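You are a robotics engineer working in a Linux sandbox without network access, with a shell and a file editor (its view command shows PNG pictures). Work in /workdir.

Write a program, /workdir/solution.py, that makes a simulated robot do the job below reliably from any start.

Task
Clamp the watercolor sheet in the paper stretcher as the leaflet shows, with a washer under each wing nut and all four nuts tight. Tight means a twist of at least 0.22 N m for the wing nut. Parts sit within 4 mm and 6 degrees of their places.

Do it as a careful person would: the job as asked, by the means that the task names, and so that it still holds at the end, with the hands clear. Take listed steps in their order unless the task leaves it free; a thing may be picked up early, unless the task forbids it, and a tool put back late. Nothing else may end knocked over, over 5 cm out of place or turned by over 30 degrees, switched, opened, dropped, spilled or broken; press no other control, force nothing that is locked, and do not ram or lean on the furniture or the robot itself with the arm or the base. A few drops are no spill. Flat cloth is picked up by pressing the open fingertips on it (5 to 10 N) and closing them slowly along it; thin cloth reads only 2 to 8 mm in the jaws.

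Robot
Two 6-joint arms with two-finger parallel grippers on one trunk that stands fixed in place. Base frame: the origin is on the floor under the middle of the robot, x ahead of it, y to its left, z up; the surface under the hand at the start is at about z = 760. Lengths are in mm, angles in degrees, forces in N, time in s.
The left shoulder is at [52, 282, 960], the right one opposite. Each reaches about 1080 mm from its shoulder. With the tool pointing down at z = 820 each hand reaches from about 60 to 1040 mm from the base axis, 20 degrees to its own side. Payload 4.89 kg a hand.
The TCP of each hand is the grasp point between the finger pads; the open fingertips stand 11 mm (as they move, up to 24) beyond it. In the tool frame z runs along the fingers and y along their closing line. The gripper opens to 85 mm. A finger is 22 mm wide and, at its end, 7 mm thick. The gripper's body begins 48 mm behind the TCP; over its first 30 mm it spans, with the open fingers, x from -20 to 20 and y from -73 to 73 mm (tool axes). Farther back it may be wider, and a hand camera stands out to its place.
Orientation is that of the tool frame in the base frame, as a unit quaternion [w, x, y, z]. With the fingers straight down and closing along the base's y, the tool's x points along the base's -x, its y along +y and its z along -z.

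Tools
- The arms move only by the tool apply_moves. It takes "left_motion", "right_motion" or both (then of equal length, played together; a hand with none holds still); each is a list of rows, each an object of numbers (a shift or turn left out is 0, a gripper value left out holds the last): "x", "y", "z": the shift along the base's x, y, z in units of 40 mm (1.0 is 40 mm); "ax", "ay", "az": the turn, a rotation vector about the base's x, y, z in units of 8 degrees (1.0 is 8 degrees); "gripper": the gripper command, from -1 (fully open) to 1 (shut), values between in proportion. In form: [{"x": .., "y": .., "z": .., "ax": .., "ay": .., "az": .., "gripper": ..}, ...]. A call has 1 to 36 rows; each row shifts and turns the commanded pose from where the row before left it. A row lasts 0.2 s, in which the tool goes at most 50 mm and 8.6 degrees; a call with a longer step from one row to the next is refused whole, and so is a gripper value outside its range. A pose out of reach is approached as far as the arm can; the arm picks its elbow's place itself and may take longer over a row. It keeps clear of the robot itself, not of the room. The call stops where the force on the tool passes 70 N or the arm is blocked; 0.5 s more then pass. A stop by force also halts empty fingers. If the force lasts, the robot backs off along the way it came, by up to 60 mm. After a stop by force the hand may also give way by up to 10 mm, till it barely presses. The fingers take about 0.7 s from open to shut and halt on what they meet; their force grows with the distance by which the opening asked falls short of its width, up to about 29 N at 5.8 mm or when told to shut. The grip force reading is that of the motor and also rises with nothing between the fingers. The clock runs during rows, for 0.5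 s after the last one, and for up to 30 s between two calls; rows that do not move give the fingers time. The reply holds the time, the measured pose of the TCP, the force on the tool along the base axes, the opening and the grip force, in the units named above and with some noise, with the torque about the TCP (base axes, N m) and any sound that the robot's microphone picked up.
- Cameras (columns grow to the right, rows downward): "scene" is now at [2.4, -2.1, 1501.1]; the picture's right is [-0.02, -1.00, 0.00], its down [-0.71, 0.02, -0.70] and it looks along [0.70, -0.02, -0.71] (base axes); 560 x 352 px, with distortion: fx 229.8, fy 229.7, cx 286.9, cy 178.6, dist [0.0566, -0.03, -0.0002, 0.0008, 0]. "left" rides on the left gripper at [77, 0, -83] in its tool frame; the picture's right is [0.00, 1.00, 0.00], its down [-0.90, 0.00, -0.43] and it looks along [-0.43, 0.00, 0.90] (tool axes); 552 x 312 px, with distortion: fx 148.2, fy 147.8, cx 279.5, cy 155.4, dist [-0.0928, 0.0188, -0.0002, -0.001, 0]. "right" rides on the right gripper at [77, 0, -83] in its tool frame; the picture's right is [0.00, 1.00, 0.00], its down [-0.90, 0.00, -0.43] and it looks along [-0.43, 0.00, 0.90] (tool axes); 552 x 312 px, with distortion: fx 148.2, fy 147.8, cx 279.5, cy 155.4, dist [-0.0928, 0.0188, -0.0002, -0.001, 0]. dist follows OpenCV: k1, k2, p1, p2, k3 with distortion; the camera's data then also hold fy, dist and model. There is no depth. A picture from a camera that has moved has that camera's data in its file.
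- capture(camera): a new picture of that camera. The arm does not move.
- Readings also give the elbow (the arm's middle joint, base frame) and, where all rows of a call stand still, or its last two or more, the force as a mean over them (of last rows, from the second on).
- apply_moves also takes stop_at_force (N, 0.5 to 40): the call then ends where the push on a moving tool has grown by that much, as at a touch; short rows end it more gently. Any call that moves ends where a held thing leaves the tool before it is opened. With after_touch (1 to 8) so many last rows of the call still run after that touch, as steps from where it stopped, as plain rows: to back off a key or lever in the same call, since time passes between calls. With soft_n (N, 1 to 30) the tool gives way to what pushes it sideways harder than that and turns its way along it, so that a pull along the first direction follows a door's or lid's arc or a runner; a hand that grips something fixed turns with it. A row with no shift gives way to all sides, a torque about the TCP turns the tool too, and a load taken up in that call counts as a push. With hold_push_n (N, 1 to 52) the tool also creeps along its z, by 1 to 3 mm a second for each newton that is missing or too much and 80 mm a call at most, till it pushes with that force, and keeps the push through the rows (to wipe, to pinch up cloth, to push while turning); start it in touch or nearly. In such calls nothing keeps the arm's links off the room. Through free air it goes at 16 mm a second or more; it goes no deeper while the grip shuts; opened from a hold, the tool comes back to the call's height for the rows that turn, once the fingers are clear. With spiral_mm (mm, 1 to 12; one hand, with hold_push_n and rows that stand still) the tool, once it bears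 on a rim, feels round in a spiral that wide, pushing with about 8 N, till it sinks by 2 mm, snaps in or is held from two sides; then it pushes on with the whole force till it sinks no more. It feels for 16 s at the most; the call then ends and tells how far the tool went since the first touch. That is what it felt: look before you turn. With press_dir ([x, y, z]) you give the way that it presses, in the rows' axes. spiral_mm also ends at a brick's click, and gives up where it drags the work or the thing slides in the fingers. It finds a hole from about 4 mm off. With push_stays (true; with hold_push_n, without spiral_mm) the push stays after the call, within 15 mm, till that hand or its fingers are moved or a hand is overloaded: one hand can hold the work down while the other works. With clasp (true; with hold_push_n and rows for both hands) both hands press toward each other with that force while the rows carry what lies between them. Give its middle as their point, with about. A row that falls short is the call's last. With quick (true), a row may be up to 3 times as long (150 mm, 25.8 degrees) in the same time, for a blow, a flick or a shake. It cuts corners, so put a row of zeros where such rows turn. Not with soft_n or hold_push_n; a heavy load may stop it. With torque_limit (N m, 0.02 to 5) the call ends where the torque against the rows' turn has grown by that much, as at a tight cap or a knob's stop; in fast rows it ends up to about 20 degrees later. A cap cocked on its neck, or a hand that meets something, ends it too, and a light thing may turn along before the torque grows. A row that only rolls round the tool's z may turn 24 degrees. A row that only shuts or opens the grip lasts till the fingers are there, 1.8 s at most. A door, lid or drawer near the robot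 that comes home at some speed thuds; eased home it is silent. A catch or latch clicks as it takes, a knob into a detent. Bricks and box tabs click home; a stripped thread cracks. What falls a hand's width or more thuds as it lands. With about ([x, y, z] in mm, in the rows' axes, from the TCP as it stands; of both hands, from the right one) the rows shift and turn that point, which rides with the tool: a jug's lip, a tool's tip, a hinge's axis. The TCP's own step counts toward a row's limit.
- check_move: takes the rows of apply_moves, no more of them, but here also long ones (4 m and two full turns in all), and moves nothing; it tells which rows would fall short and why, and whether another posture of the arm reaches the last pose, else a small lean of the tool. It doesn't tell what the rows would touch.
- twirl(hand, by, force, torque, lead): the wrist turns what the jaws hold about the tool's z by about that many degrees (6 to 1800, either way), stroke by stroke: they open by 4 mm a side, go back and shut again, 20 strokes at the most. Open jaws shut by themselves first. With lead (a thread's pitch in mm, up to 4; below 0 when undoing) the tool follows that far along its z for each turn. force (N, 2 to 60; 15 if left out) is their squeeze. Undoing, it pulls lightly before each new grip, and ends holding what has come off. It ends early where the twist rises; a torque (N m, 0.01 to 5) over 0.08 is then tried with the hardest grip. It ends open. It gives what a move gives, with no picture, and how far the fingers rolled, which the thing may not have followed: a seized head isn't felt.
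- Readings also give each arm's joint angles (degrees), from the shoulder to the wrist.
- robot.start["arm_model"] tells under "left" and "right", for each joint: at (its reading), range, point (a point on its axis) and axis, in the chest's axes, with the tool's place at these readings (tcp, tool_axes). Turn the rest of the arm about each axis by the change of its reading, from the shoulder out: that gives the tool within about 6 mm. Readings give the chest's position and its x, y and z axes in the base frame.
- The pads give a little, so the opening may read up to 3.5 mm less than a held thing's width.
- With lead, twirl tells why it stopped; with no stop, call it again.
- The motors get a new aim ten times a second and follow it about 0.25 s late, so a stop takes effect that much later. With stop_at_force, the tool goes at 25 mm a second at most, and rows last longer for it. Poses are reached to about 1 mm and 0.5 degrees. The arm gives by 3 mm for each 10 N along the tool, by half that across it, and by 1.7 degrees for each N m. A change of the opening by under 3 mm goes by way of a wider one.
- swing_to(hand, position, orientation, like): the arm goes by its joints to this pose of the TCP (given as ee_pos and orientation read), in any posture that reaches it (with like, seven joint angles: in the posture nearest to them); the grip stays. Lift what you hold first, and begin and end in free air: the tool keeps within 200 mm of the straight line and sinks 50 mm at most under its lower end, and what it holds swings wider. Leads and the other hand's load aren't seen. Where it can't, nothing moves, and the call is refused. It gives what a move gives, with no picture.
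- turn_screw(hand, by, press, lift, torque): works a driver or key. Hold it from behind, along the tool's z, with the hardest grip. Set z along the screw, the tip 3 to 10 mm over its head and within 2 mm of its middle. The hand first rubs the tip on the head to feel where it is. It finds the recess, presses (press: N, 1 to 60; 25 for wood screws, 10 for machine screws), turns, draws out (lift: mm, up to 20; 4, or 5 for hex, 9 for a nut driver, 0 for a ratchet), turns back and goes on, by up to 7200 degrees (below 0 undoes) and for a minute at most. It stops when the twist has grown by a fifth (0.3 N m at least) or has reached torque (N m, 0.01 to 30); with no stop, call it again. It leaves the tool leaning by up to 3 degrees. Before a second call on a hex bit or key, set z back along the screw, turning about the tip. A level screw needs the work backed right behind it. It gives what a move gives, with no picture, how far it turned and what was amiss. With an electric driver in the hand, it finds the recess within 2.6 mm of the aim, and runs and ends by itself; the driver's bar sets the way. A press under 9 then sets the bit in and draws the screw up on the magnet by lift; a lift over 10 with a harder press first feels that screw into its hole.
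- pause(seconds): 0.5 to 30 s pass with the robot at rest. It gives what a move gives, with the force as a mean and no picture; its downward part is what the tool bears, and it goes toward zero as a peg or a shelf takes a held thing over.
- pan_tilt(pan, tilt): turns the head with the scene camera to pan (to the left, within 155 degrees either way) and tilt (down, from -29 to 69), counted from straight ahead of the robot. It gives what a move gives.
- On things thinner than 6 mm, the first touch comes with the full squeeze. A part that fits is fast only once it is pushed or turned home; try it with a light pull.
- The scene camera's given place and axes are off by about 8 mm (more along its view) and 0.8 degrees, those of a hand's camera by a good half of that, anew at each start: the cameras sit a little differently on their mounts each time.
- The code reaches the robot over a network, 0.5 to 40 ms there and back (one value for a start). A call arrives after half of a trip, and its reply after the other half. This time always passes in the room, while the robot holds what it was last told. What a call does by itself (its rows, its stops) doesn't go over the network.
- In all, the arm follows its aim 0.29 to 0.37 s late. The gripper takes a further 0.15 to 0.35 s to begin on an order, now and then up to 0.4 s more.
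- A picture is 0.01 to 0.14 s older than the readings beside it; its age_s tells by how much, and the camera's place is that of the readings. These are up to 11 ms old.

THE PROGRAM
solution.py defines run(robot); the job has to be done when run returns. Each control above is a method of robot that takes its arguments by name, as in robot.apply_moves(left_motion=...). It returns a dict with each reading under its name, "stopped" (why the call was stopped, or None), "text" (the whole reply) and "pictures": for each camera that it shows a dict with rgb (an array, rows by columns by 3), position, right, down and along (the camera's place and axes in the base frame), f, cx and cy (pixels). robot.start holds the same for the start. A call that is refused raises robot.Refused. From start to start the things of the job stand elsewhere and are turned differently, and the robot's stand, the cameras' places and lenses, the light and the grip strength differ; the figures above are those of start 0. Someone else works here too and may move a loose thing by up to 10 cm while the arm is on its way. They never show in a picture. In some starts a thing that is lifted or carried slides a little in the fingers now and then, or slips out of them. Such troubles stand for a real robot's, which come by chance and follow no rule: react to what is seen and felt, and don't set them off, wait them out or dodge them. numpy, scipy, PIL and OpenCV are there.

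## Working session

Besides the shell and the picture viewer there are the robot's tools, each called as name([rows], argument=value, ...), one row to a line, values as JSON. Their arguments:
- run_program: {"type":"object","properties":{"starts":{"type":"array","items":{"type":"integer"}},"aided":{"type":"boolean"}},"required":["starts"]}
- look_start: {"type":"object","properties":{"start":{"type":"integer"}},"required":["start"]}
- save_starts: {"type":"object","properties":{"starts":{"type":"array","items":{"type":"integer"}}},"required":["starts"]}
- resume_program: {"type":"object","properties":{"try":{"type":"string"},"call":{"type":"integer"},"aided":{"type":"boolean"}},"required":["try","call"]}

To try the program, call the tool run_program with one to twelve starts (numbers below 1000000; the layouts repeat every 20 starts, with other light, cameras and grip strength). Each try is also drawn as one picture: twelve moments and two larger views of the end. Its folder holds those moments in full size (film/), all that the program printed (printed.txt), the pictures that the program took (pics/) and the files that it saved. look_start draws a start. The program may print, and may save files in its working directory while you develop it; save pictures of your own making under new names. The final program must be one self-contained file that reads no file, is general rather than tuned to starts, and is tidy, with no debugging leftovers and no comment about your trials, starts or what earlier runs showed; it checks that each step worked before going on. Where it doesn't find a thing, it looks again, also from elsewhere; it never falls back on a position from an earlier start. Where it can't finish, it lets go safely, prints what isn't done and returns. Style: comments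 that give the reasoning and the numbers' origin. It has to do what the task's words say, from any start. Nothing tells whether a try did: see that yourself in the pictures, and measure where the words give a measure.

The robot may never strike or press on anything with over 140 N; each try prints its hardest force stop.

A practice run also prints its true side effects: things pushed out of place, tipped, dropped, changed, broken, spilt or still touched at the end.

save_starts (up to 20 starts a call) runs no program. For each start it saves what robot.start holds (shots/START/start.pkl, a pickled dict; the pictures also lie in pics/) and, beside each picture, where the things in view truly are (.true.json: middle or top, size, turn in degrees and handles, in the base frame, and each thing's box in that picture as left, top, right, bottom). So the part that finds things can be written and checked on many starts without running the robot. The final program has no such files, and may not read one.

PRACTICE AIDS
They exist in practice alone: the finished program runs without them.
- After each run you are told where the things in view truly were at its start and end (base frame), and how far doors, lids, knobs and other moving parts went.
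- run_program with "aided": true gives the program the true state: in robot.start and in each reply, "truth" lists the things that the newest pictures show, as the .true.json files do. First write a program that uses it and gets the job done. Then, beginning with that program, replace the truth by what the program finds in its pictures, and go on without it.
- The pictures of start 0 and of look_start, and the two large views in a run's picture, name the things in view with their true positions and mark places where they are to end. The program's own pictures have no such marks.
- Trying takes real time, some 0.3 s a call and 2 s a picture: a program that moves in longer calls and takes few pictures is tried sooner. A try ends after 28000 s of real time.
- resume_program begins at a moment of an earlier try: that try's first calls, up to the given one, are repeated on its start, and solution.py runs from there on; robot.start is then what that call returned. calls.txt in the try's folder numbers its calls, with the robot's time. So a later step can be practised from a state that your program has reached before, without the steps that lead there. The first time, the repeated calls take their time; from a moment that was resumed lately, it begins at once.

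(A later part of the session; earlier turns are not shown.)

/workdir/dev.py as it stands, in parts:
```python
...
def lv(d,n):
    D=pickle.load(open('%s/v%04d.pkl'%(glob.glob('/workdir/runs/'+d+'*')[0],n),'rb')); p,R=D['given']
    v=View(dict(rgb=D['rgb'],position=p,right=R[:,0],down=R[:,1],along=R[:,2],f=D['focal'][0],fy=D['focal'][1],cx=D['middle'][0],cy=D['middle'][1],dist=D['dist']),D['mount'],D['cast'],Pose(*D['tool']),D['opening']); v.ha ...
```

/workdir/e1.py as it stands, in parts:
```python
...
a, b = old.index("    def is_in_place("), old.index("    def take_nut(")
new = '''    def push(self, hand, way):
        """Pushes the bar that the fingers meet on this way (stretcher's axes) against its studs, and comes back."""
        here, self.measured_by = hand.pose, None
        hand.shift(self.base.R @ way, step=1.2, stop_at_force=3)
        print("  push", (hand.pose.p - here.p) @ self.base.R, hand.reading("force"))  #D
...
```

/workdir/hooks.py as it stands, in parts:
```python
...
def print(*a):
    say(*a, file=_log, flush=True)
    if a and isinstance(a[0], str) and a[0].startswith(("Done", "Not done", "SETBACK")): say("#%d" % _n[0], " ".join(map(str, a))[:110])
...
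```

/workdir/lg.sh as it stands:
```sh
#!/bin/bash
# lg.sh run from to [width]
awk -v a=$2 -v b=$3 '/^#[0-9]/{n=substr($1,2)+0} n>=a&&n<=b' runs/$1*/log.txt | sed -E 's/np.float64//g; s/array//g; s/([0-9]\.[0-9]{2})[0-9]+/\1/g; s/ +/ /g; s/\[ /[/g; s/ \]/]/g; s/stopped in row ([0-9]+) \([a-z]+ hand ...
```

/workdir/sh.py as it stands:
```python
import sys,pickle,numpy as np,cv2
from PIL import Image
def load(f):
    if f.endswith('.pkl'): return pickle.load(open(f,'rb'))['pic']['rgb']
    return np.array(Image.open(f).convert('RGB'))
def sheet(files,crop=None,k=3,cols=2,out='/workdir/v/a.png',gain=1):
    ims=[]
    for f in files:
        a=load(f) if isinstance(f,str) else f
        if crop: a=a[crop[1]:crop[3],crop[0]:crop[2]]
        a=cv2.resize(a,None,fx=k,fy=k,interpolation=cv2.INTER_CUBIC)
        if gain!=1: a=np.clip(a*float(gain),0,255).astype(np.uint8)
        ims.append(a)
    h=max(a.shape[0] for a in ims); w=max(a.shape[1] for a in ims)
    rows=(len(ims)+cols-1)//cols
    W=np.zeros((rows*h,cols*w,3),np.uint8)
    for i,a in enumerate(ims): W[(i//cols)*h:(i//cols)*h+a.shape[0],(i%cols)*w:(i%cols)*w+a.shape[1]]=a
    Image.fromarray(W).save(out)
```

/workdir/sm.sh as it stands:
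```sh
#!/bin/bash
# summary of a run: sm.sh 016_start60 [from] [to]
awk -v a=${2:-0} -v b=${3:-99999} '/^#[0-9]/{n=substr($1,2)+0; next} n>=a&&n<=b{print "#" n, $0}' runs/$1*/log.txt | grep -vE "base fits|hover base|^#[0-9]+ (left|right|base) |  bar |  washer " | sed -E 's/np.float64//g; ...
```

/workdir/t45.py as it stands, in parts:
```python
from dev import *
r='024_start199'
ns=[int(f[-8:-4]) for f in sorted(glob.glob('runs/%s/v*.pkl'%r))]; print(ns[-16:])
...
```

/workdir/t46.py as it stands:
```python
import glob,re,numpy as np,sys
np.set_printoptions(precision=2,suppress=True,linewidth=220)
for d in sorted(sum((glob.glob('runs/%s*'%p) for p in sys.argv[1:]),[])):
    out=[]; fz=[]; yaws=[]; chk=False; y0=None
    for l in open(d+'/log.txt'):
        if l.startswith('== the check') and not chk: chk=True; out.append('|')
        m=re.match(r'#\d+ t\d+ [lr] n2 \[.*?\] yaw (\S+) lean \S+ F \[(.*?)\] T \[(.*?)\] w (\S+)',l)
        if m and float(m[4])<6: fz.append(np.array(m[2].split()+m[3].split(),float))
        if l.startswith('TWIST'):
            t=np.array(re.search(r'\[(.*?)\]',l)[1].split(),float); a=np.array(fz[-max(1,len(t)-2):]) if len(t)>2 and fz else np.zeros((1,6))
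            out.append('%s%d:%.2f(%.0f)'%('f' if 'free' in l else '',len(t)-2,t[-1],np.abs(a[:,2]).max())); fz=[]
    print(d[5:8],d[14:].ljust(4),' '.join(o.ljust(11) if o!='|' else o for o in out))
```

```bash
cd /workdir && diff <(sed -n '/def start_nut/,/^def run/p' sol_019.py) <(sed -n '/def start_nut/,/^def run/p' sol_024.py); diff <(sed -n '/^# Moving/,/^# The workplace/p' sol_019.py) <(sed -n '/^# Moving/,/^# The workplace/p' sol_024.py); diff <(grep -E '^[A-Z_, ]+ = ' sol_019.py) <(grep -E '^[A-Z_, ]+ = ' sol_024.py)
```

```text
5c5
<             tips = self.to_stud(hand, flat(seat.p, bearing + 100 - self.base.yaw), 0.0, LEAD_IN)
---
>             tips = self.to_stud(hand, flat(seat.p, bearing + 100 - self.base.yaw), LEAD_IN)
15c15
<         for _ in range(3):
---
>         for _ in range(4):
17c17,18
<             if 2 < hand.opening < 7:
---
>             width = hand.opening
>             if 2 < width < 7:
19d19
<             lost = hand.opening <= 2
21c21
<             if lost:
---
>             if width <= 2:
23c23,26
<             hand.play(roll_rows(-70 * np.sign(hand.wound(hand.pose) - hand.bearing(hand.pose.p))))
---
>             if abs(width - 2 * HUB_RADIUS) < 2:
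>                 hand.shift(UP * 2.5)
>             else:
>                 hand.play(roll_rows(-70 * np.sign(hand.wound(hand.pose) - hand.bearing(hand.pose.p))))
27c30,33
<         """Lets go, turns back by half a turn, where the wings stand as before, and grips them again."""
---
>         """Lets go, turns back by half a turn, where the wings stand as before, and grips them again.
> 
>         The arm springs down by about 1.5 mm when its push is let off, so it is raised by as much.
>         """
29c35
<         hand.play([grip_row(CLEAR_OF_WINGS), row(spin=upright)] + roll_rows(180))
---
>         hand.play([grip_row(CLEAR_OF_WINGS), row(UP * 1.5, upright)] + roll_rows(180))
38,41c44
<         while len(twists) < 7 or (max(twists[-3:]) > 0.1 and len(twists) < 25):
<             if hand.roll_left < 0:
<                 self.wind_back(hand)
<             hand.play(roll_rows(-3, 1.5))
---
>         while len(twists) < 8 or (max(twists[-3:]) > 0.1 and len(twists) < 26):
45a49,51
>             if hand.roll_left < 0:
>                 self.wind_back(hand)
>             hand.play(roll_rows(-3, 1.5))
65,66c71,75
<         nut = self.inspect_nut(hand, NUT, self.base * seat)
<         if nut is None or apart(nut.p, self.base(seat.p)) > 4 or lean(nut.R[:, 2]) > 12:
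---
>         place = self.base(seat.p)
>         starts = [flat(place + UP * 3, yaw) for yaw in range(0, 180, 12)]
>         nut = fit_nut(starts, self.nut_views(hand, place), 3, (2, 2, 3, 0, 0, 20))
>         print("nut on", nut.p - place, round(nut.quality, 2))  #D
>         if nut.quality < 0.25 or apart(nut.p, place) > 4:
68c77
<         return flat((*self.base(seat.p)[:2], np.clip(nut.p[2], TABLE_Z + NUT_SEAT, TABLE_Z + STUD_TOP)), nut.yaw)
---
>         return flat((*place[:2], np.clip(nut.p[2], place[2], TABLE_Z + STUD_TOP)), nut.yaw)
96c105,108
<                 if lean(nut.R[:, 2]) <= 12 and hand.reaches(target):
---
>                 self.know_base(hand)
>                 tilt = self.take_nut(hand, nut)
>                 square = lean(nut.R[:, 2]) < 8 and np.linalg.norm((NUT_GRASP * hand.load.held).p) < 3
>                 if square and hand.reaches(target):
98c110
<                 self.set_down(hand, nut)
---
>                 self.stand_nut(hand, tilt)
101,103d112
<             self.know_base(hand)
<             nut = facing(nut, 0)
<             self.take(hand, NUT, nut, nut * NUT_GRASP, WING_WIDTH, 18, 3.5)
107a117,118
>         if nut.p[2] > target[2] + 5:
>             raise Unfinished("a wing nut binds before it is down on its washer")
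2c2
< TABLE_Z = 760.0                 # given with the robot; the camera calibration refines it
---
> TABLE_Z = 760.0                 # given with the robot, like the two figures below
8a9
> PLAY = 0.7                                      # of a bar's holes on their studs, either way
10c11
< HUB_HEIGHT, NUT_HEIGHT = 10.5, 20.0
---
> HUB_RADIUS, HUB_HEIGHT = 7.0, 10.5
19c20,21
< FRAME = Shape("frame", "mahogany", [box((-105, 105), (s * 48, s * 74), (SHEET_TOP, FRAME_TOP)) for s in (1, -1)]
---
> BAR_SIDES = PLAY + BAR_WIDTH * np.array([-0.5, 0.5])       # of a fitted bar, outward from its studs
> FRAME = Shape("frame", "mahogany",
21a24
> BARS = (SHORT_BAR, LONG_BAR)
23c26
< NUT = Shape("wing nut", "brass", [np.r_[disc(7.0, 0), disc(6.3, HUB_HEIGHT)], wing(1), wing(-1)], (), 1.2)
---
> NUT = Shape("wing nut", "brass", [np.r_[disc(HUB_RADIUS, 0), disc(6.3, HUB_HEIGHT)], wing(1), wing(-1)], (), 1.2)
31c34
< LEVELS = TABLE_Z + np.array([0.0, BOARD_HEIGHT, PEG_HEIGHT, SHEET_TOP, FRAME_TOP])
---
> LEVELS = TABLE_Z + np.array([0.0, BOARD_HEIGHT, PEG_HEIGHT, SHEET_TOP, FRAME_TOP])     # what a small part may lie on
42c45,47
< TRIES = 7
---
> RIDING = 3.5                    # half of the 7 mm by which a lap that has not closed stands too high
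> TRIES = 10
> MEETING = flat((580, -60, TABLE_Z + 240), 30)
44,45d48
<             R = downward()
<             R = downward(heading(-along), 65)
```

```bash
cd /workdir && ./lg.sh 024_start207 395 470 150 | cut -c1-150 | head -90
```

```text
#395 t638 r n3 [543.1 0.2 845.7] yaw 128.6 lean 0.1 F [0.5 0.5 0.2] T [0.02 0.04 0.02] w 3.3 {saf6} 
#396 t639 r n3 [544.9 -1.7 845.6] yaw 128.6 lean 0.1 F [0.4 -0.5 0.1] T [-0.01 -0.02 0.] w 3.3 {saf6} 
#397 t641 r n3 [544.1 -0.4 845.3] yaw 128.6 lean 0.1 F [-0.2 -0.4 0.1] T [0.01 0.01 0.] w 3.3 {saf6} 
#398 t642 r n3 [542. -2.2 845.3] yaw 128.6 lean 0.1 F [0.7 -0.2 -0.4] T [-0.02 -0.04 0.04] w 3.3 {saf6} 
#399 t643 r n3 [542.2 -2.2 844.3] yaw 128.6 lean 0.1 F [0. 0. -0.4] T [0.02 0.01 0.] w 3.3 {saf6} 
#400 t645 r n7 [541.7 -2.1 841.1] yaw 128.6 lean 0.1 F [-0.6 -0.1 -0.4] T [-0.06 -0.05 0.] w 3.3 {saf4} STOP6 touch
DEPTH wing nut 1.3 off [-0.45 -0.91]
#401 t648 r n12 [542.3 -2.7 840.5] yaw -121.2 lean 0.3 F [-2.2 -2.9 3.3] T [0.02 0.05 0.05] w 3.5 {'hold_push_n': 4, 'torque_limit': 0.15} 
 fore 1.9 [-2.2 -2.9 3.3]
#402 t650 r n2 [543.6 -2.3 841.2] yaw -121.2 lean 0.1 F [-0.2 -0.9 -4.4] T [0.03 0.04 -0.04] w 3.3 
#403 t651 r n6 [543.6 -2.4 841.5] yaw -121.2 lean 0.1 F [0.8 -0.3 -4.3] T [0.03 0.04 -0.04] w 3.3 
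#404 t653 r n3 [543.6 -2.1 840.7] yaw -121.2 lean 0.3 F [-0.2 -1.3 -0.5] T [-0.04 0.03 0.01] w 3.3 {saf5} STOP3 touch
#405 t656 r n10 [542.7 -2.4 841.9] yaw 58.8 lean 0.3 F [0.4 0.3 -0.2] T [-0.03 0.02 -0.01] w 51.7 
#406 t658 r n1 [543. -2.6 842.] yaw 58.8 lean 0.3 F [1.1 -1.1 0.3] T [-0.01 -0.01 0.] w 3.0 
#407 t662 r n13 [543.8 -0.8 841.2] yaw -121.2 lean 0.7 F [5.1 3.7 3.9] T [0.11 -0.08 0.05] w 3.0 {'hold_push_n': 4, 'torque_limit': 0.16} 
#408 t666 r n10 [542.3 -2.1 841.] yaw 58.7 lean 0.4 F [0.5 -0.5 0.7] T [-0.03 0.01 0.01] w 52.7 
#409 t667 r n1 [542.5 -2.2 840.9] yaw 58.8 lean 0.4 F [0.5 -1.3 -0.2] T [0. -0.01 -0.01] w 3.0 
#410 t671 r n13 [542.7 -2.3 840.4] yaw -121.4 lean 0.6 F [-0.9 -0.9 4.8] T [0.05 -0.02 0.03] w 3.9 {'hold_push_n': 4, 'torque_limit': 0.16} 
#411 t674 r n10 [542.2 -2.4 840.5] yaw 58.7 lean 0.1 F [-0.2 -0.2 -0.5] T [0.03 -0.01 0.02] w 52.0 
#412 t676 r n1 [542.2 -2.6 840.7] yaw 58.8 lean 0.1 F [-0.1 -0.4 -0.4] T [-0.01 -0.02 -0.02] w 3.3 
#413 t679 r n13 [542.5 -1.9 840.1] yaw -121.3 lean 0.2 F [-0.2 -0.2 2.5] T [-0.01 0.04 0.04] w 3.6 {'hold_push_n': 4, 'torque_limit': 0.16} 
#414 t682 r n10 [541.9 -2.6 840.8] yaw 58.7 lean 0.3 F [-0.2 0.2 -0.8] T [0.01 0.03 0.01] w 52.3 
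#415 t684 r n1 [541.9 -2.5 840.8] yaw 58.7 lean 0.3 F [0.9 0.3 -0.3] T [0. 0. -0.01] w 3.5 
#416 t687 r n12 [542.4 -1.9 840.] yaw -121.1 lean 0.3 F [1.5 2.9 2.1] T [-0.06 0.05 0.01] w 3.7 {'hold_push_n': 4, 'torque_limit': 0.16} 
#417 t691 r n10 [542. -2. 841.2] yaw 58.7 lean 0.3 F [-0.7 -0.7 0.2] T [-0.03 -0.01 0.01] w 52.0 
#418 t692 r n1 [542.1 -2.1 841.4] yaw 58.8 lean 0.4 F [0.6 -0.5 0.7] T [-0.01 0.02 0.02] w 3.2 
#419 t696 r n13 [542.4 -2.1 840.8] yaw -121.2 lean 0.5 F [0. -1. 4.8] T [-0.05 0.02 0.04] w 3.7 {'hold_push_n': 4, 'torque_limit': 0.16} 
#420 t699 r n10 [542.2 -2. 840.7] yaw 58.8 lean 0.5 F [0.3 0.7 -0.2] T [0. -0.01 0.01] w 52.3 
#421 t701 r n1 [542.2 -2.1 840.7] yaw 58.9 lean 0.4 F [0.7 -1.5 -0.8] T [-0.02 -0.05 0.02] w 3.4 
#422 t704 r n13 [541.8 -2. 840.1] yaw -121.3 lean 0.4 F [-0.2 -0.2 2.5] T [-0.02 0.05 -0.02] w 3.6 {'hold_push_n': 4, 'torque_limit': 0.16} 
#423 t708 r n10 [541.7 -1.9 840.5] yaw 58.6 lean 0.4 F [0.5 0.5 -0.3] T [0. 0.01 -0.01] w 51.9 
#424 t709 r n1 [541.7 -1.9 840.5] yaw 58.6 lean 0.5 F [0.1 -0.8 0.1] T [0.01 -0.02 -0.03] w 3.1 
#425 t712 r n12 [541.9 -2.1 840.] yaw -121.1 lean 0.5 F [-0.9 -0.8 3.3] T [0.04 -0.04 0.01] w 3.7 {'hold_push_n': 4, 'torque_limit': 0.16} 
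#426 t716 r n10 [541.7 -1. 840.7] yaw 58.7 lean 0.3 F [0.7 -0.1 -0.1] T [0.03 0.04 -0.02] w 52.8 
#427 t718 r n1 [541.8 -1.2 840.6] yaw 58.8 lean 0.2 F [0.3 -0.9 0.3] T [-0.06 -0.02 0.] w 3.2 
#428 t721 r n12 [540.9 -2.4 839.8] yaw -121.0 lean 0.5 F [-1.5 -4.1 2.6] T [-0.05 -0.01 0.03] w 3.5 {'hold_push_n': 4, 'torque_limit': 0.16} 
#429 t724 r n10 [541.5 -0.7 840.5] yaw 59.1 lean 0.3 F [0.9 0.5 -0.2] T [0.01 0. 0.] w 51.9 
#430 t726 r n1 [541.6 -0.8 840.5] yaw 58.8 lean 0.3 F [-0.3 -0.5 0.1] T [-0.01 -0.03 0.02] w 3.2 
#431 t729 r n12 [541. -1.7 839.8] yaw -121.0 lean 0.2 F [-0.8 -3.1 3.2] T [-0.01 0. 0.04] w 3.4 {'hold_push_n': 4, 'torque_limit': 0.16} 
#432 t733 r n10 [540.8 -0.3 840.3] yaw 59.0 lean 0.1 F [-0.1 -0.5 0.6] T [-0.02 -0.01 -0.03] w 52.3 
#433 t734 r n1 [541.1 -0.6 840.4] yaw 59.1 lean 0.1 F [0.8 -1.9 0.] T [-0.06 -0.04 0.02] w 3.5 
#434 t738 r n13 [540.9 -0.6 839.8] yaw -121.1 lean 0.3 F [2.2 -1.5 4.2] T [0.01 -0.06 0.01] w 3.5 {'hold_push_n': 4, 'torque_limit': 0.16} 
#435 t741 r n10 [540.3 -1.3 840.3] yaw 58.7 lean 0.1 F [0.3 0.1 0.8] T [0.04 0.03 0.] w 52.0 
#436 t743 r n1 [540.4 -1.2 840.3] yaw 58.7 lean 0.2 F [0.2 0. -0.1] T [0. -0.03 -0.03] w 3.2 
#437 t746 r n12 [540.8 -0.1 839.7] yaw -91.6 lean 0.2 F [-0.1 0. 1.1] T [0.01 0.01 -0.17] w 3.8 {'hold_push_n': 4, 'torque_limit': 0.16} STOP12 torque
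#438 t747 r n2 [540.8 -0. 839.7] yaw -93.1 lean 0.4 F [-0.4 -2.5 0.6] T [0.01 -0.01 0.17] w 3.8 
#439 t748 r n2 [541. 0.2 839.7] yaw -96.2 lean 0.4 F [-2.9 -0.3 -0.1] T [0.05 0.04 0.18] w 3.8 
#440 t749 r n2 [541.1 0.3 839.7] yaw -99.2 lean 0.5 F [-2.6 -3.8 2.6] T [-0.03 0.01 0.22] w 3.8 
#441 t750 r n2 [541.3 0.4 839.7] yaw -102.3 lean 0.5 F [0.1 -1.3 -0.6] T [0.05 0.01 0.24] w 3.8 
#442 t751 r n2 [541.3 0.4 839.7] yaw -105.1 lean 0.4 F [-0.2 -0.4 -0.1] T [0.02 0.03 0.29] w 3.8 
#443 t753 r n2 [541.3 0.4 839.7] yaw -108.2 lean 0.3 F [2.9 -1.2 0.] T [-0.02 -0.06 0.26] w 3.8 
#444 t754 r n2 [540.8 0.4 839.7] yaw -111.2 lean 0.2 F [2.4 0.4 0.6] T [0.01 -0.01 0.21] w 3.8 
#445 t756 r n2 [540.6 0. 840.6] yaw -114.2 lean 0.2 F [-0.4 2.5 -0.8] T [0.11 -0.02 0.22] w 3.8 
#446 t757 r n2 [540.1 -0. 839.9] yaw -116.8 lean 0.1 F [2.5 2.9 -0.2] T [-0.13 0.04 0.36] w 3.8 
#447 t758 r n2 [541.2 0. 839.9] yaw -119.7 lean 0.1 F [2. 1.3 -0.6] T [0. -0.02 0.37] w 3.8 
TWIST [0. -0.17 0.17 0.18 0.22 0.24 0.29 0.26 0.21 0.22 0.36 0.37] 3.8 [541.2 0. 839.9]
#448 t760 r n1 [540.6 -0.5 840.4] yaw -120.9 lean 0.1 F [-0.1 0.4 -1.1] T [-0.01 0.02 0.] w 29.8 
#449 t762 r n1 [539.8 -1.9 867.7] yaw -120.9 lean 0.1 F [-0.2 0. 1.2] T [-0.02 0. 0.01] w 29.8 
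#450 t765 r n15 [638.4 -95.1 936.8] yaw -1.5 lean 0.0 F [-0.7 0.6 0.2] T [0. 0. 0.02] w 29.8 
#451 look right
 base fits [(([597.66, -93.8]), 87.47, (0.68)), (([597.66, -93.81]), 87.47, (0.68))]
NUT [-0.81 -0.4 4.06]
== a wing nut
#452 t769 r n11 [587.9 -535. 836.8] yaw -0.0 lean 0.1 F [-0.3 0.4 -0.1] T [0. 0. -0.01] w 19.9 
#453 look right
#454 t770 r n1 [588.5 -534.7 868.2] yaw 0.0 lean 0.3 F [-1.4 -0.5 0.4] T [0. 0.02 -0.01] w 19.9 
#455 t771 r n5 [592.4 -359.7 841.] yaw -0.0 lean 0.1 F [0. 0.1 -0.9] T [-0.03 0.04 0.01] w 19.9 
#456 look right
#457 t772 r n1 [591.3 -358.5 865.9] yaw -0.0 lean 0.2 F [-0.2 0.6 0.2] T [-0.03 0.01 -0.02] w 19.9 
#458 t774 r n3 [589.9 -445. 838.8] yaw -0.1 lean 0.3 F [0.2 0.2 -0.6] T [-0.03 -0.01 -0.05] w 19.9 
#459 look right
 nut (([533.65, -444.89, 767.38]), 0.58, 1.26)
locate wing nut [532.11 -446.5 771.] -> (([533.49, -444.81, 768.]), 14.1, 0.0)
#460 t778 r n1 [589.5 -443.1 868.5] yaw -0.0 lean 0.3 F [0.3 0.1 0.9] T [-0.02 -0.01 -0.03] w 19.9 
#461 t780 r n3 [532. -447.4 832.9] yaw 14.3 lean 0.1 F [0.4 -0.1 -0.6] T [-0.03 -0.03 -0.04] w 18.1 
#462 look right
take wing nut [0.5 -0.18 0.07] 0.53
#463 t782 r n3 [534.7 -445.2 816.7] yaw 14.3 lean 0.1 F [0.4 0.4 -0.1] T [-0.02 -0.02 -0.01] w 18.1 {saf6} 
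#464 t783 r n3 [533. -444.7 818.3] yaw 14.3 lean 0.1 F [-0.3 0. -0.4] T [-0.01 0.01 0.] w 18.1 {saf6} 
#465 t785 r n4 [532.5 -443.7 803.7] yaw 14.3 lean 0.1 F [-0.9 -0.6 -0.1] T [-0.02 0. -0.01] w 18.1 {saf5} 
#466 t786 r n3 [533.4 -445.3 803.7] yaw 14.3 lean 0.1 F [-0.8 -0.4 -0.1] T [0. 0.01 0.03] w 18.1 {saf6} 
#467 t788 r n1 [533.4 -445.2 803.6] yaw 14.3 lean 0.1 F [0.9 0.7 0.3] T [-0.01 0.04 0.01] w 3.2 
#468 t789 r n3 [533. -445.5 827.9] yaw 14.3 lean 0.1 F [0.1 0.3 -0.1] T [0.03 -0.02 -0.01] w 3.2 
#469 t790 r n1 [532.9 -445.5 869.5] yaw 14.3 lean 0.1 F [-0.4 0.2 0.2] T [0.05 -0.03 -0.02] w 3.2 
#470 t793 r n12 [653.2 -189.3 871.8] yaw 108.8 lean 0.3 F [-1.2 -0.4 0.2] T [-0.01 0.01 -0.02] w 3.2 
```

```bash
cd /workdir && tail -5 runs/024_start199/printed.txt; tail -3 runs/024_start199/calls.txt; ls runs/024_start199/pics | tail -8; ls runs/024_start199/v*.pkl | tail -8; python3 - <<'E'
from dev import *
import cv2
ims=[]
for r,ns in (('024_start199',[450,533,607,681,713,749,773]),):
    for n in ns:
        try: v=lv(r,n)
        except Exception as e: print(n,e); continue
        im=np.clip(v.rgb*1.3,0,255).astype('u1')[40:200,180:380].copy(); im=cv2.resize(im,None,fx=3,fy=3,interpolation=cv2.INTER_CUBIC); cv2.putText(im,str(n),(5,20),0,0.7,(0,255,0),2); ims.append(im)
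sheet(ims,k=1,cols=3)
E
```

```text
#789 Done: the sheet is clamped and all four wing nuts are tight.
789 1364.2 s apply_moves
790 1365.1 s apply_moves
791 1367.5 s apply_moves
737_right.json
737_right.png
770_right.json
770_right.png
806_right.json
806_right.png
831_right.json
831_right.png
runs/024_start199/v0612.pkl
runs/024_start199/v0615.pkl
runs/024_start199/v0618.pkl
runs/024_start199/v0627.pkl
runs/024_start199/v0681.pkl
runs/024_start199/v0713.pkl
runs/024_start199/v0749.pkl
runs/024_start199/v0773.pkl
```

View /workdir/v/a.png

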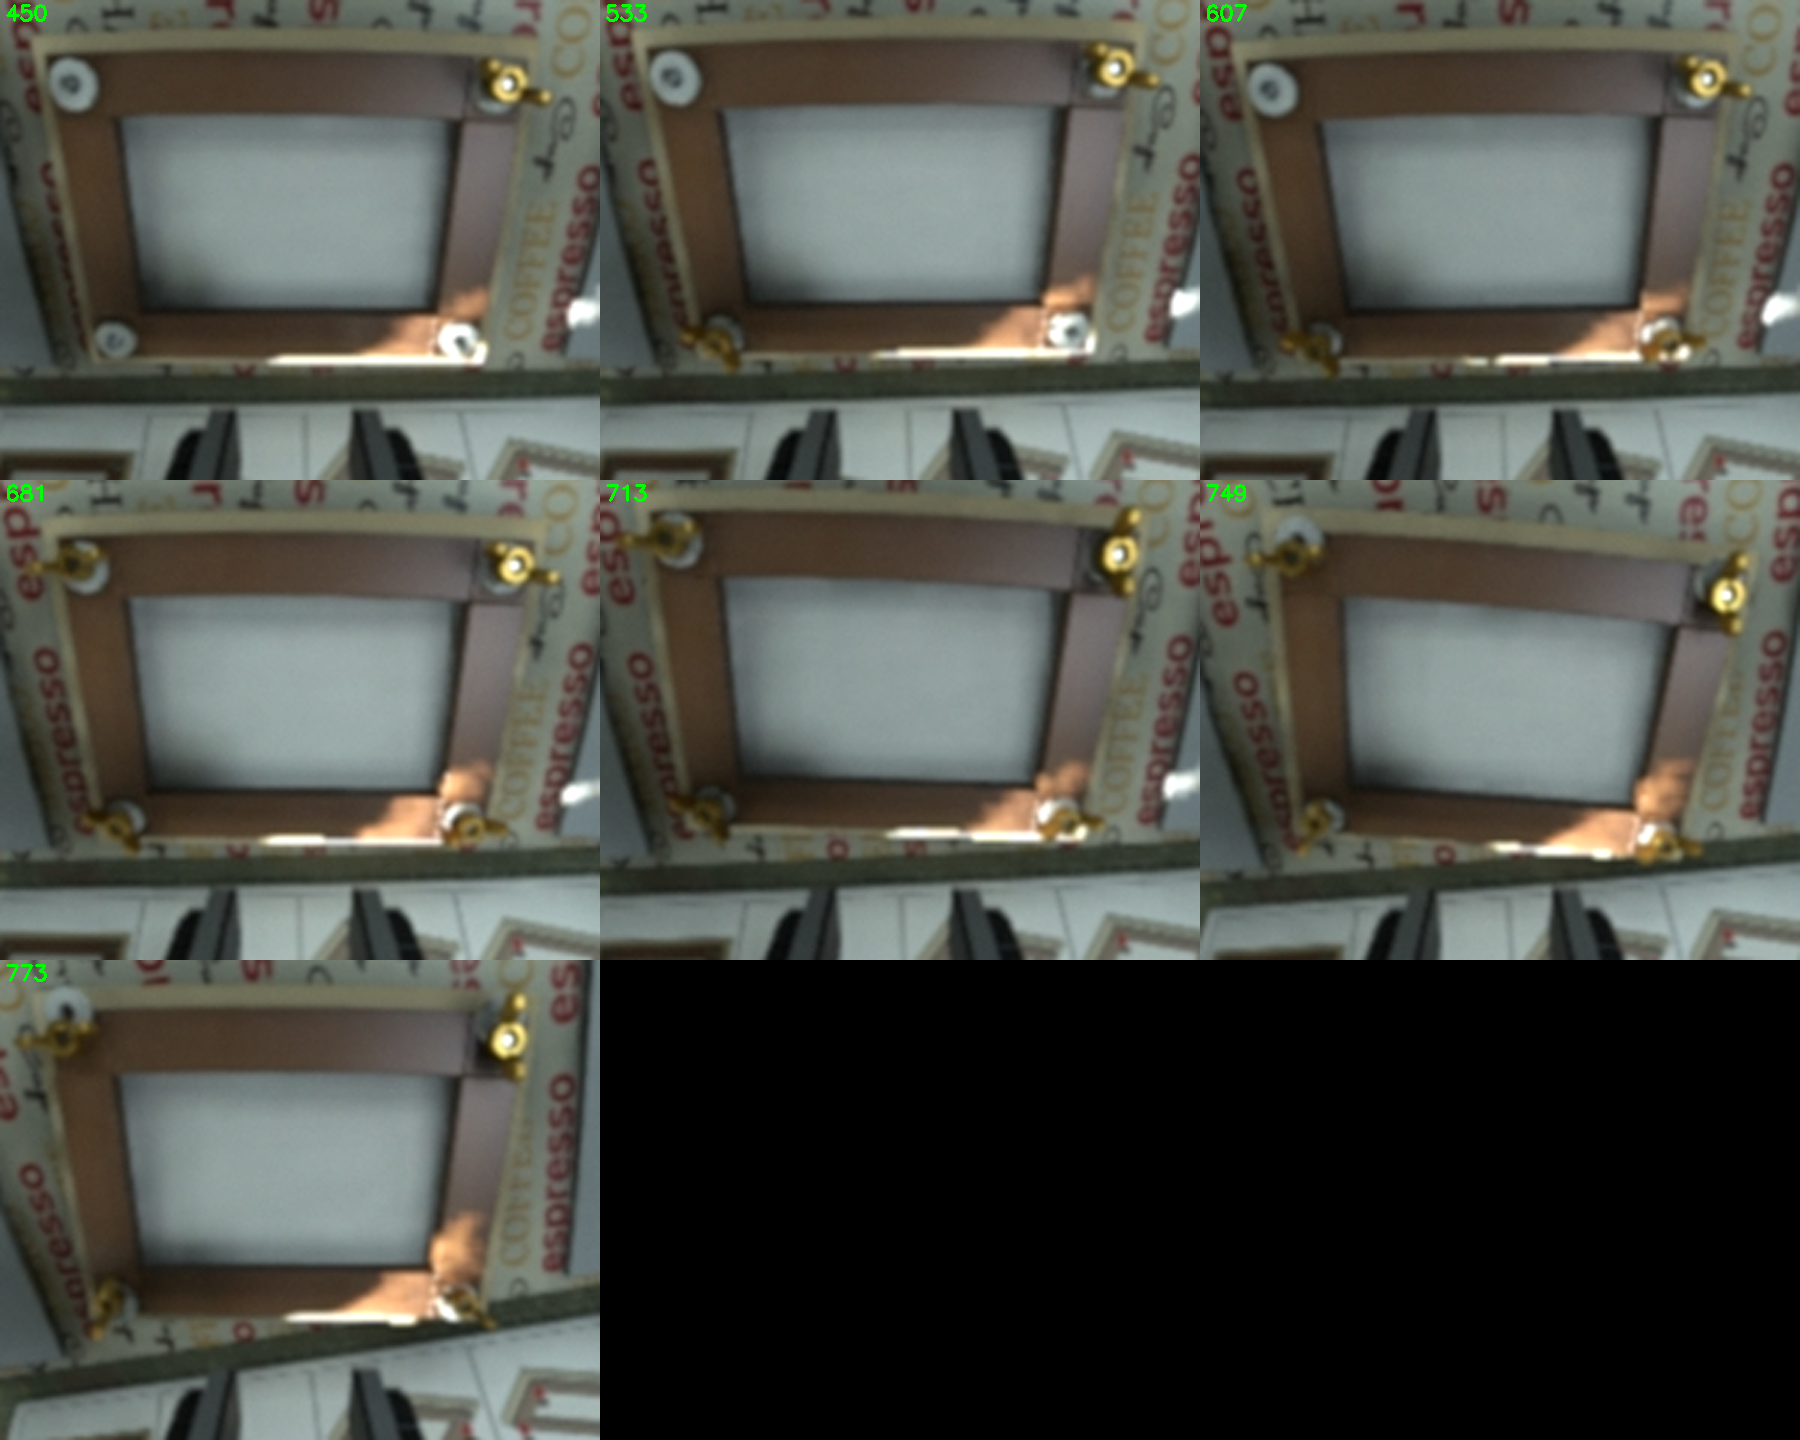

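```bash
cd /workdir && ls runs | sed 's/_.*//' | uniq -c | tr '\n' ' '; python3 t46.py 00 010 011 012 013 014 015 016 017 018 020 021 022 023 2>&1 | awk 'NF>2' | cut -c1-150
```

```text
      1 002       1 003       1 004       1 005       1 006       6 007       2 008       4 009       4 010       4 011       1 012       1 013       2 014       2 015       4 016       1 017       1 018      12 019      12 020       6 021       6 022       6 023      10 024 Traceback (most recent call last):
  File "/workdir/t46.py", line 5, in <module>
    for l in open(d+'/log.txt'):
FileNotFoundError: [Errno 2] No such file or directory: 'runs/002_start14/log.txt'
```

```bash
cd /workdir && n=$(awk '/^#[0-9]/{n=substr($1,2)} /== the check/{print n; exit}' runs/024_start214/log.txt); ./lg.sh 024_start214 $((n-14)) $((n+32)) 130; cat src/a_geometry.py | sed -n 1,40p
```

```text
#708 t1255 r n10 [693.8 -7.6 835.7] yaw 52.8 lean 0.1 F [-0.3 0.2 -0.5] T [-0.01 0. -0.02] w 52.4 
#709 t1257 r n1 [693.8 -7.5 835.7] yaw 52.8 lean 0.1 F [0.1 0.6 0.6] T [0.02 0. -0.03] w 3.2 
#710 t1260 r n12 [693.7 -7.9 835.] yaw -127.2 lean 0.0 F [-0.8 -0.2 3.9] T [-0.02 0.05 0.07] w 3.7 {'hold_push_n': 4, 'torque_limi
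#711 t1263 r n10 [693.8 -8.6 835.3] yaw 52.8 lean 0.1 F [0.2 -0.2 1.] T [-0.02 0.01 -0.01] w 52.1 
#712 t1264 r n1 [693.6 -8.2 835.3] yaw 52.8 lean 0.3 F [0.3 0.9 -0.6] T [-0.02 0. 0.08] w 3.5 
#713 t1267 r n13 [693.7 -7.7 834.8] yaw -67.4 lean 0.2 F [-0.2 0.8 -0.1] T [0. -0.04 -0.07] w 3.5 {'hold_push_n': 4, 'torque_limit
#714 t1268 r n2 [693.7 -7.6 834.8] yaw -69.9 lean 0.1 F [-0.1 -0.8 0.9] T [-0.01 0.03 0.09] w 3.5 
#715 t1269 r n2 [693.7 -7.6 834.8] yaw -72.8 lean 0.1 F [0.5 0. 0.3] T [0.04 0.04 0.14] w 3.5 
#716 t1270 r n2 [693.7 -7.7 834.8] yaw -75.5 lean 0.3 F [0.4 0.7 -0.2] T [-0.08 -0.06 0.26] w 3.5 
#717 t1271 r n2 [693.7 -7.6 834.8] yaw -78.6 lean 0.3 F [-0.2 1.3 -1.2] T [-0.01 -0.02 0.34] w 4.0 
#718 t1272 r n2 [693.7 -7.6 834.8] yaw -81.2 lean 0.3 F [-0.2 -1.5 0.7] T [0.04 -0.03 0.37] w 4.0 
TWIST [0. -0.07 0.09 0.14 0.26 0.34 0.37] 4.0 [693.7 -7.6 834.8]
#719 t1274 r n1 [693.7 -7.6 834.8] yaw -81.8 lean 0.3 F [0.4 -0.9 -0.6] T [0. -0.02 0.02] w 30.1 
#720 t1274 r n1 [694. -7.8 867.8] yaw -81.8 lean 0.3 F [0.1 1. 0.6] T [0. 0. 0.] w 30.1 
#721 t1277 r n11 [782.5 78.1 937.] yaw 1.0 lean 0.1 F [0. -0.2 0.3] T [0.02 0. 0.] w 30.1 
#722 look right
 base fits [(([756.63, 85.52]), 90.3, (0.61)), (([756.63, 85.51]), 90.3, (0.61))]
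NUT [-0.63 2.38 -1.04]
== the check of a wing nut
#723 t1280 r n10 [694.8 177.1 857.1] yaw 67.2 lean 0.3 F [-0.4 0.5 -0.3] T [-0.01 -0.01 -0.03] w 24.4 
#724 t1282 r n3 [695.3 177.2 847.9] yaw 67.0 lean 0.3 F [0.1 1.2 0.2] T [0.01 0.01 0.] w 24.4 {saf6} 
#725 t1283 r n4 [695. 177.3 836.7] yaw 67.6 lean 0.3 F [0.1 -0.5 -0.3] T [-0.01 0. 0.01] w 24.4 {saf5} 
#726 t1284 r n1 [695.1 177.6 836.4] yaw 68.0 lean 0.3 F [-3.4 -0.6 6.5] T [-0.1 0.15 0.25] w 3.8 
#727 t1285 r n2 [696.1 178. 836.5] yaw 64.9 lean 0.3 F [-2.6 0.5 5.2] T [0.01 0.14 0.17] w 3.8 
#728 t1286 r n2 [695.8 177.5 836.5] yaw 62.0 lean 0.5 F [-0.4 3.6 0.1] T [0.03 -0.02 0.25] w 3.8 
#729 t1287 r n2 [695.2 177.2 836.5] yaw 58.8 lean 0.4 F [-0.1 1.8 0.7] T [0.05 -0.01 0.23] w 3.8 
#730 t1288 r n2 [695.3 177.1 836.5] yaw 56.1 lean 0.6 F [0.6 0.2 0.8] T [0.05 -0.13 0.17] w 3.8 
#731 t1290 r n2 [695.3 177.1 836.4] yaw 53.0 lean 0.1 F [1.7 -0.5 0.8] T [0.06 -0.11 0.18] w 3.8 
#732 t1291 r n2 [695.4 177.1 836.4] yaw 50.1 lean 0.1 F [-2. -1.5 4.1] T [-0.08 -0.01 0.23] w 3.8 
#733 t1292 r n2 [695.9 176.9 836.6] yaw 46.9 lean 0.3 F [1.7 -0.9 -0.7] T [0.03 -0.1 0.19] w 3.8 
#734 t1294 r n2 [695.6 177. 836.3] yaw 43.8 lean 0.5 F [2. -0.1 0.7] T [0.06 -0.07 0.24] w 3.8 
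#735 t1295 r n2 [695.4 177.1 836.3] yaw 41.1 lean 0.6 F [-0.1 -0.7 -0.3] T [0.1 0.02 0.2] w 3.8 
#736 t1296 r n2 [695.4 176.8 836.3] yaw 37.9 lean 0.5 F [0.5 1.7 -1.1] T [-0.07 -0.07 0.27] w 3.8 
#737 t1297 r n2 [695.8 176.9 836.4] yaw 35.2 lean 0.4 F [1.3 0.6 0.5] T [0.06 -0.05 0.24] w 3.8 
#738 t1298 r n2 [696.1 177.2 836.4] yaw 32.0 lean 0.3 F [0.9 0.6 0.2] T [0.01 -0.04 0.27] w 3.8 
#739 t1299 r n2 [695.5 177.3 836.5] yaw 29.0 lean 0.3 F [2.2 -0.1 -0.5] T [-0.11 -0.05 0.21] w 3.8 
#740 t1300 r n2 [695.5 177.8 836.8] yaw 25.9 lean 0.3 F [0.1 0.7 -0.7] T [0.13 -0.05 0.2] w 3.8 
#741 t1301 r n2 [695.4 177.5 836.8] yaw 23.1 lean 0.0 F [1.3 2.7 0.1] T [-0.12 0.05 0.23] w 3.8 
#742 t1302 r n2 [695. 177.7 836.7] yaw 19.9 lean 0.3 F [1.4 1.4 0.] T [-0.13 0.01 0.21] w 3.8 
#743 t1303 r n2 [695.2 177.5 836.7] yaw 17.1 lean 0.2 F [1.2 1.6 -0.2] T [-0.1 0.05 0.29] w 3.8 
#744 t1304 r n2 [695.7 177.4 836.8] yaw 14.3 lean 0.2 F [-0.8 -0.4 -0.7] T [0.04 -0.01 0.44] w 4.7 
TWIST [0. 0.25 0.17 0.25 0.23 0.17 0.18 0.23 0.19 0.24 0.2 0.27 0.24 0.27 0.21 0.2 0.23 0.21 0.29 0.44] 4.7 [695.7 177.4 836.8]
#745 t1306 r n1 [695.1 177.6 836.3] yaw 13.4 lean 0.3 F [-0.5 -1. 0.2] T [0.01 0.03 0.] w 29.9 
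== the check of a wing nut
#746 t1307 r n1 [696.5 177.8 867.8] yaw 13.4 lean 0.3 F [0. -0.2 -1.3] T [-0.01 0.04 0.03] w 29.9 
#747 t1309 r n4 [783.7 80.8 936.6] yaw 0.3 lean 0.2 F [0. -0.1 -0.3] T [0. 0.04 -0.03] w 29.9 
#748 look right
 base fits [(([754.18, 83.92]), 88.29, (0.61)), (([754.18, 83.91]), 88.29, (0.6))]
#749 t1311 r n4 [814.4 -10.7 857.9] yaw 2.1 lean 0.2 F [0. 0.5 0.] T [-0.01 0.02 -0.03] w 23.8 
#750 t1312 r n3 [811.2 -10.4 848.3] yaw 2.1 lean 0.2 F [0.1 0.2 -0.2] T [-0.01 0. 0.01] w 23.8 {saf6} 
#751 t1313 r n3 [811.3 -10.5 848.3] yaw 2.1 lean 0.2 F [0.3 0.1 -0.3] T [-0.02 -0.03 -0.01] w 23.8 {saf6} 
#752 t1314 r n3 [813.6 -9.3 848.] yaw 2.1 lean 0.3 F [0.3 1.4 0.] T [-0.02 0.01 0.03] w 23.8 {saf6} 
#753 t1316 r n3 [812.6 -9.4 848.2] yaw 2.1 lean 0.3 F [0. 1.1 -0.6] T [0. 0. -0.01] w 23.8 {saf6} 
#754 t1317 r n4 [812.2 -9.3 835.5] yaw 2.1 lean 0.3 F [0. 0. -1.] T [0.03 0.02 -0.02] w 23.8 {saf5} 
import itertools

import cv2
import numpy as np
from scipy.optimize import least_squares
from scipy.spatial.transform import Rotation

# ------------------------------------------------------------------------------------------
# Geometry.  Millimetres and degrees throughout; part sizes are measured from close pictures.
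# ------------------------------------------------------------------------------------------
UP = np.array([0.0, 0.0, 1.0])
TABLE_Z = 760.0                 # given with the robot, like the two figures below
CAMERA_IN_TOOL = np.array([77.0, 0.0, -83.0])
FULL_OPENING = 85.0

BASE_SIZE = (236.0, 170.0, 20.0)             # its edges are eased by 1.75 mm
STUD_X, STUD_Y, STUD_TOP = 92.0, 61.0, 47.0     # in the base's frame, from its underside
SHEET_SIZE = (210.0, 148.0, 0.8)
BAR_WIDTH, BAR_HEIGHT = 26.0, 14.0              # the laps are 26 mm long and half as high
PLAY = 0.7                                      # of a bar's holes on their studs, either way
WASHER_RADIUS, WASHER_HEIGHT = 10.0, 5.0
HUB_RADIUS, HUB_HEIGHT = 7.0, 10.5
BOARD_HEIGHT = 8.0                              # the grey boards that the parts come on
REST_HEIGHT, PEG_HEIGHT = 24.0, 15.0            # of the sheet and the washers as they come
SHEET_TOP = BASE_SIZE[2] + SHEET_SIZE[2]        # heights in the stretcher's frame
FRAME_TOP = SHEET_TOP + BAR_HEIGHT
NUT_SEAT = FRAME_TOP + WASHER_HEIGHT


def vec(x=0.0, y=0.0, z=0.0):
    return np.array([x, y, z], float)


def unit(v):
    return v / np.linalg.norm(v, axis=-1, keepdims=True)


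def turn(rotvec):
    return Rotation.from_rotvec(rotvec, degrees=True).as_matrix()
```

```bash
cd /workdir && for d in runs/00[5-9]* runs/01[0-8]* runs/02[0-3]*; do f=$d/log.txt; [ -f $f ] || f=$d/printed.txt; c=$(grep -c '^TWIST' $f); [ $c -gt 0 ] && echo "$(basename $d) $(grep -E '^TWIST|== the check' $f | awk '/== the check/{if(!s){printf "| "; s=1}; next} {gsub(/\].*/,""); printf "%s%d:%s ", ($2=="free"?"f":""), NF-3, $NF}')"; done
python3 - <<'E'
import glob,re,numpy as np
for d in sorted(glob.glob('runs/019*')+glob.glob('runs/024*')):
    out=[]; fz=[]; chk=False
    for l in open(d+'/log.txt'):
        if l.startswith('== the check') and not chk: chk=True; out.append('|')
        m=re.match(r'#\d+ t\d+ [lr] n2 \[(.*?)\] yaw (\S+) lean \S+ F \[(.*?)\] T \[(.*?)\] w (\S+)',l)
        if m and float(m[5])<6: fz.append(np.array(m[3].split()+m[4].split()+m[1].split(),float))
        if l.startswith('TWIST'):
            t=np.array(re.search(r'\[(.*?)\]',l)[1].split(),float); a=np.array(fz[-max(1,len(t)-2):]) if len(t)>2 and fz else np.zeros((1,9))
            if 'free' not in l: out.append('%.2f/%.0f'%(np.sqrt((a[:,3:5]**2).mean()),a[-1,8]%100))
            fz=[]
    print(d[5:8],d[14:].ljust(4),' '.join(out))
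E
```

```text
016_start60 4:834.6 4:834.6 4:834.6 4:834.6 4:834.6 4:834.6 4:834. 4:834. 4:834. 4:834. 4:834. 4:834. 4:834. 4:834.7 4:834.7 4:834.7 4:834.7 4:834.7 4:834.7 4:834.7 4:834.7 4:834.7 4:834.7 4:834.7 4:834.7 4:834.7 4:834.1 4:835.2 
016_start69 4:834.3 4:834.2 4:834.2 4:834.2 4:834.2 4:834.2 4:834.4 4:834.4 4:834.4 4:834.4 4:834.4 4:834.4 4:834.5 5:834.6 5:834.6 5:834.6 5:834.6 5:834.5 5:834.5 5:834.6 5:834.6 5:834.6 5:834.6 5:834.6 5:834.6 5:834.5 5:834.5 5:834.5 5:834.6 5:834.6 5:834.6 5:834.6 4:834.5 4:834.5 4:834.4 4:834.4 4:835.6 4:835.6 4:835.3 4:835.3 4:835.3 4:835.3 4:843.4 
016_start70 4:834.4 4:834.4 4:834.3 4:834.3 4:834.3 4:834.3 4:834.8 4:834.8 4:834.8 4:834.7 4:834.7 4:834.7 4:834.7 4:834.7 4:834.7 4:834.7 4:833.9 4:833.6 4:835.2 4:835.6 4:843.6 4:835.6 4:835.4 4:836.5 4:843.4 4:835.9 4:836.9 4:843.4 4:835.6 4:835.8 4:843.2 4:836.1 4:836.1 
016_start74 4:834.6 4:834.6 4:834.6 4:834.5 4:834.5 4:834.5 4:834.7 4:834.7 4:834.7 4:834.7 4:834.7 4:834.7 4:834.6 4:834.7 4:834.7 4:834.7 4:834.7 4:834.7 4:834.7 4:834.1 4:834.1 4:834.1 4:834.1 4:834.1 4:834.1 4:834. 4:834.4 4:835.4 
020_start136 10:0.36 11:0.44 7:0.35 8:0.36 | 0:0.57 1:0.59 2:0.42 2:0.42 
020_start139 11:0.37 10:0.34 
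019 101  0.04/35 0.03/35 0.05/35 0.05/35 | 0.05/37 0.00/0 0.09/37 0.03/36
019 102  0.05/34 0.04/34 0.10/34 0.12/35 | 0.00/0 0.00/0 0.11/36 0.00/0
019 103  0.05/35 0.03/35 0.10/35 0.12/34 | 0.00/0 0.00/0 0.14/36 0.14/36
019 104  0.05/34 0.03/34 0.06/35 0.11/34 | 0.00/0 0.00/0 0.11/35 0.14/36
019 105  0.03/34 0.05/34 0.08/34 0.08/34 | 0.00/0 0.00/0 0.00/0 0.03/36
019 106  0.05/35 0.06/34 0.13/34 0.16/34 | 0.00/0 0.00/0 0.17/35 0.07/36
019 108  0.02/34 0.03/35 0.08/35 0.09/35 | 0.00/0 0.00/0 0.07/35 0.00/0
019 112  0.07/35 0.04/34 0.09/35 0.08/35 | 0.00/0 0.00/0 0.08/35 0.06/35
019 113  0.03/34 0.04/34 0.04/35 0.06/34 | 0.00/0 0.00/0 0.04/35 0.04/37
019 115  0.03/34 0.03/35 0.09/35 0.08/34 | 0.00/0 0.00/0 0.09/36 0.00/0
019 116  0.03/34 0.03/34 0.05/35 0.05/34 | 0.00/0 0.05/36 0.03/36 0.07/35
019 117  0.03/34 0.02/34 0.07/35 0.06/34 | 0.00/0 0.07/36 0.05/37 0.07/35
024 190  0.06/35 0.04/40 0.04/36 0.04/34 | 0.02/36 0.04/37 0.03/35 0.02/36
024 199  0.05/35 0.06/37 0.08/35 0.09/38 | 0.12/36 0.14/35 0.10/37 0.06/36
024 200  0.04/34 0.06/37 0.14/34 0.07/38 | 0.06/37 0.07/36 0.15/35 0.04/36
024 207  0.05/40 0.05/38 0.07/36 0.07/38 | 0.04/36 0.05/36 0.11/35 0.10/37
024 209  0.03/36 0.03/35 0.06/37 0.09/34 | 0.09/35 0.02/35 0.05/37 0.11/36
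024 211  0.06/35 0.05/36 0.09/36 0.05/38 | 0.00/0 0.03/36 0.10/36 0.10/37
024 214  0.04/35 0.03/34 0.04/34 0.04/35 | 0.07/37 0.01/36 0.03/36 0.07/36
024 216  
024 217  0.04/34 0.03/34 0.07/34 0.07/37 | 0.00/0 0.04/35 0.07/36 0.09/36
024 218  0.03/34 0.06/35 0.08/35 0.07/36 | 0.07/35 0.04/35 0.13/34 0.09/36
```

```bash
cd /workdir && ./sm.sh 024_start216 280 640 140 | grep -v "^#[0-9]* *CHECK" | head -90; grep -c . runs/024_start216/log.txt
```

```text
#286 LAP [-1. -1. 1.] 0.32
#286 == a washer
#293 locate washer [593.24 209.91 775.] -> (([592.94, 209.9 , 775.]), 0.0, 0.0)
#298 take washer [0.31 -0.25 -0.41] 0.75
#305 SETBACK the washer has slipped out of the fingers
#319 locate washer [592.74 270.22 780.8] -> (([592.98, 269.83, 775.]), 0.0, 0.0)
#324 take washer [-0. -0.61 -0.12] 0.43
#330 SETBACK the left hand was stopped: stopped in row 7 (left hand): the held thing left the tool; the commanded pose is now the measured o
#342 locate washer [594.89 251.23 760.] -> (([594.76, 247.57, 768.]), 0.0, 0.0)
#347 take washer [0.43 -1.25 -0.38] 0.53
#361 DEPTH washer 2.7 off [0.33 -0.47]
#362 SPIRAL 12.0 [-0.22 0.38]
#364 SEATED 0.3 [-2.7 1. 5.]
#368 == a washer
#373 locate washer [592.87 269.64 775.] -> None
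#379 locate washer [593.01 329.68 775.] -> (([592.97, 329.91, 775.]), 0.0, 0.0)
#382 take washer [0.57 -0.11 -0.39] 0.72
#396 DEPTH washer 6.5 off [-0.24 -0.24]
#398 SEATED 0.7 [0.5 -1.2 2.8]
#402 == a washer
#407 locate washer [592.7 389.92 775.] -> (([592.95, 389.75, 775.]), 0.0, 0.0)
#410 take washer [0.76 0.31 -0.42] 0.64
#421 DEPTH washer 7.1 off [-0.54 0.4]
#423 SEATED 0.9 [-1.1 -0.3 2.]
#427 == a washer
#436 locate washer [791.46 125.43 760.] -> None
#443 locate washer [657.55 64.04 760.] -> None
#455 locate washer [861.9 -480.54 794.8] -> (([893.34, -484.25, 775.]), 0.0, 0.0)
#460 take washer [-2.54 1.24 -0.21] 0.57
#465 SETBACK the fingers did not get hold of the washer
#474 locate washer [893.34 -484.25 775.] -> (([945.16, -484.35, 768.]), 0.0, 0.0)
#477 take washer [-0.01 -0. -0.04] 0.52
#483 SETBACK the fingers did not get hold of the washer
#492 locate washer [945.16 -484.35 768.] -> (([942.1 , -484.88, 775.]), 0.0, 0.0)
#495 take washer [1.54 4.84 -0.28] 0.6
#495 SETBACK the washer has been moved
#504 locate washer [942.1 -484.88 775.] -> (([942.25, -484.35, 775.]), 0.0, 0.0)
#507 take washer [-1.62 0.84 -0.31] 0.48
#512 SETBACK the fingers did not get hold of the washer
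#521 locate washer [942.25 -484.35 775.] -> (([942.12, -484.45, 775.]), 0.0, 0.0)
#524 take washer [1.11 -2.97 -0.26] 0.44
#531 SETBACK the fingers did not get hold of the washer
#540 locate washer [942.12 -484.45 775.] -> (([942.71, -485.1 , 775.]), 0.0, 0.0)
#543 take washer [1.18 4.69 -0.31] 0.61
#547 SETBACK the fingers did not get hold of the washer
#556 locate washer [942.71 -485.1 775.] -> (([945.2, -483.7, 768.]), 0.0, 0.0)
#559 take washer [1.09 -0.41 -0.12] 0.52
#570 SETBACK the right hand was stopped: stopped in row 3 (right hand): the force on the tool changed by as much as was asked; the commanded
#583 locate washer [944.71 -482.68 768.2] -> (([949.85, -480.4 , 760.]), 0.0, 0.0)
#586 take washer [-0.78 1.84 0.27] 0.49
#590 SETBACK the fingers did not get hold of the washer
#599 locate washer [949.85 -480.4 760.] -> (([952.47, -481.84, 760.]), 0.0, 0.0)
#602 take washer [-1.26 -3.96 0.46] 0.46
#602 SETBACK the washer has been moved
#611 locate washer [952.47 -481.84 760.] -> (([945.59, -484.16, 775.]), 0.0, 0.0)
#614 take washer [-1. 1.79 -0.19] 0.48
#619 SETBACK the fingers did not get hold of the washer
#621 Not done: a washer and what follows (the fingers did not get hold of the washer).
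814
```

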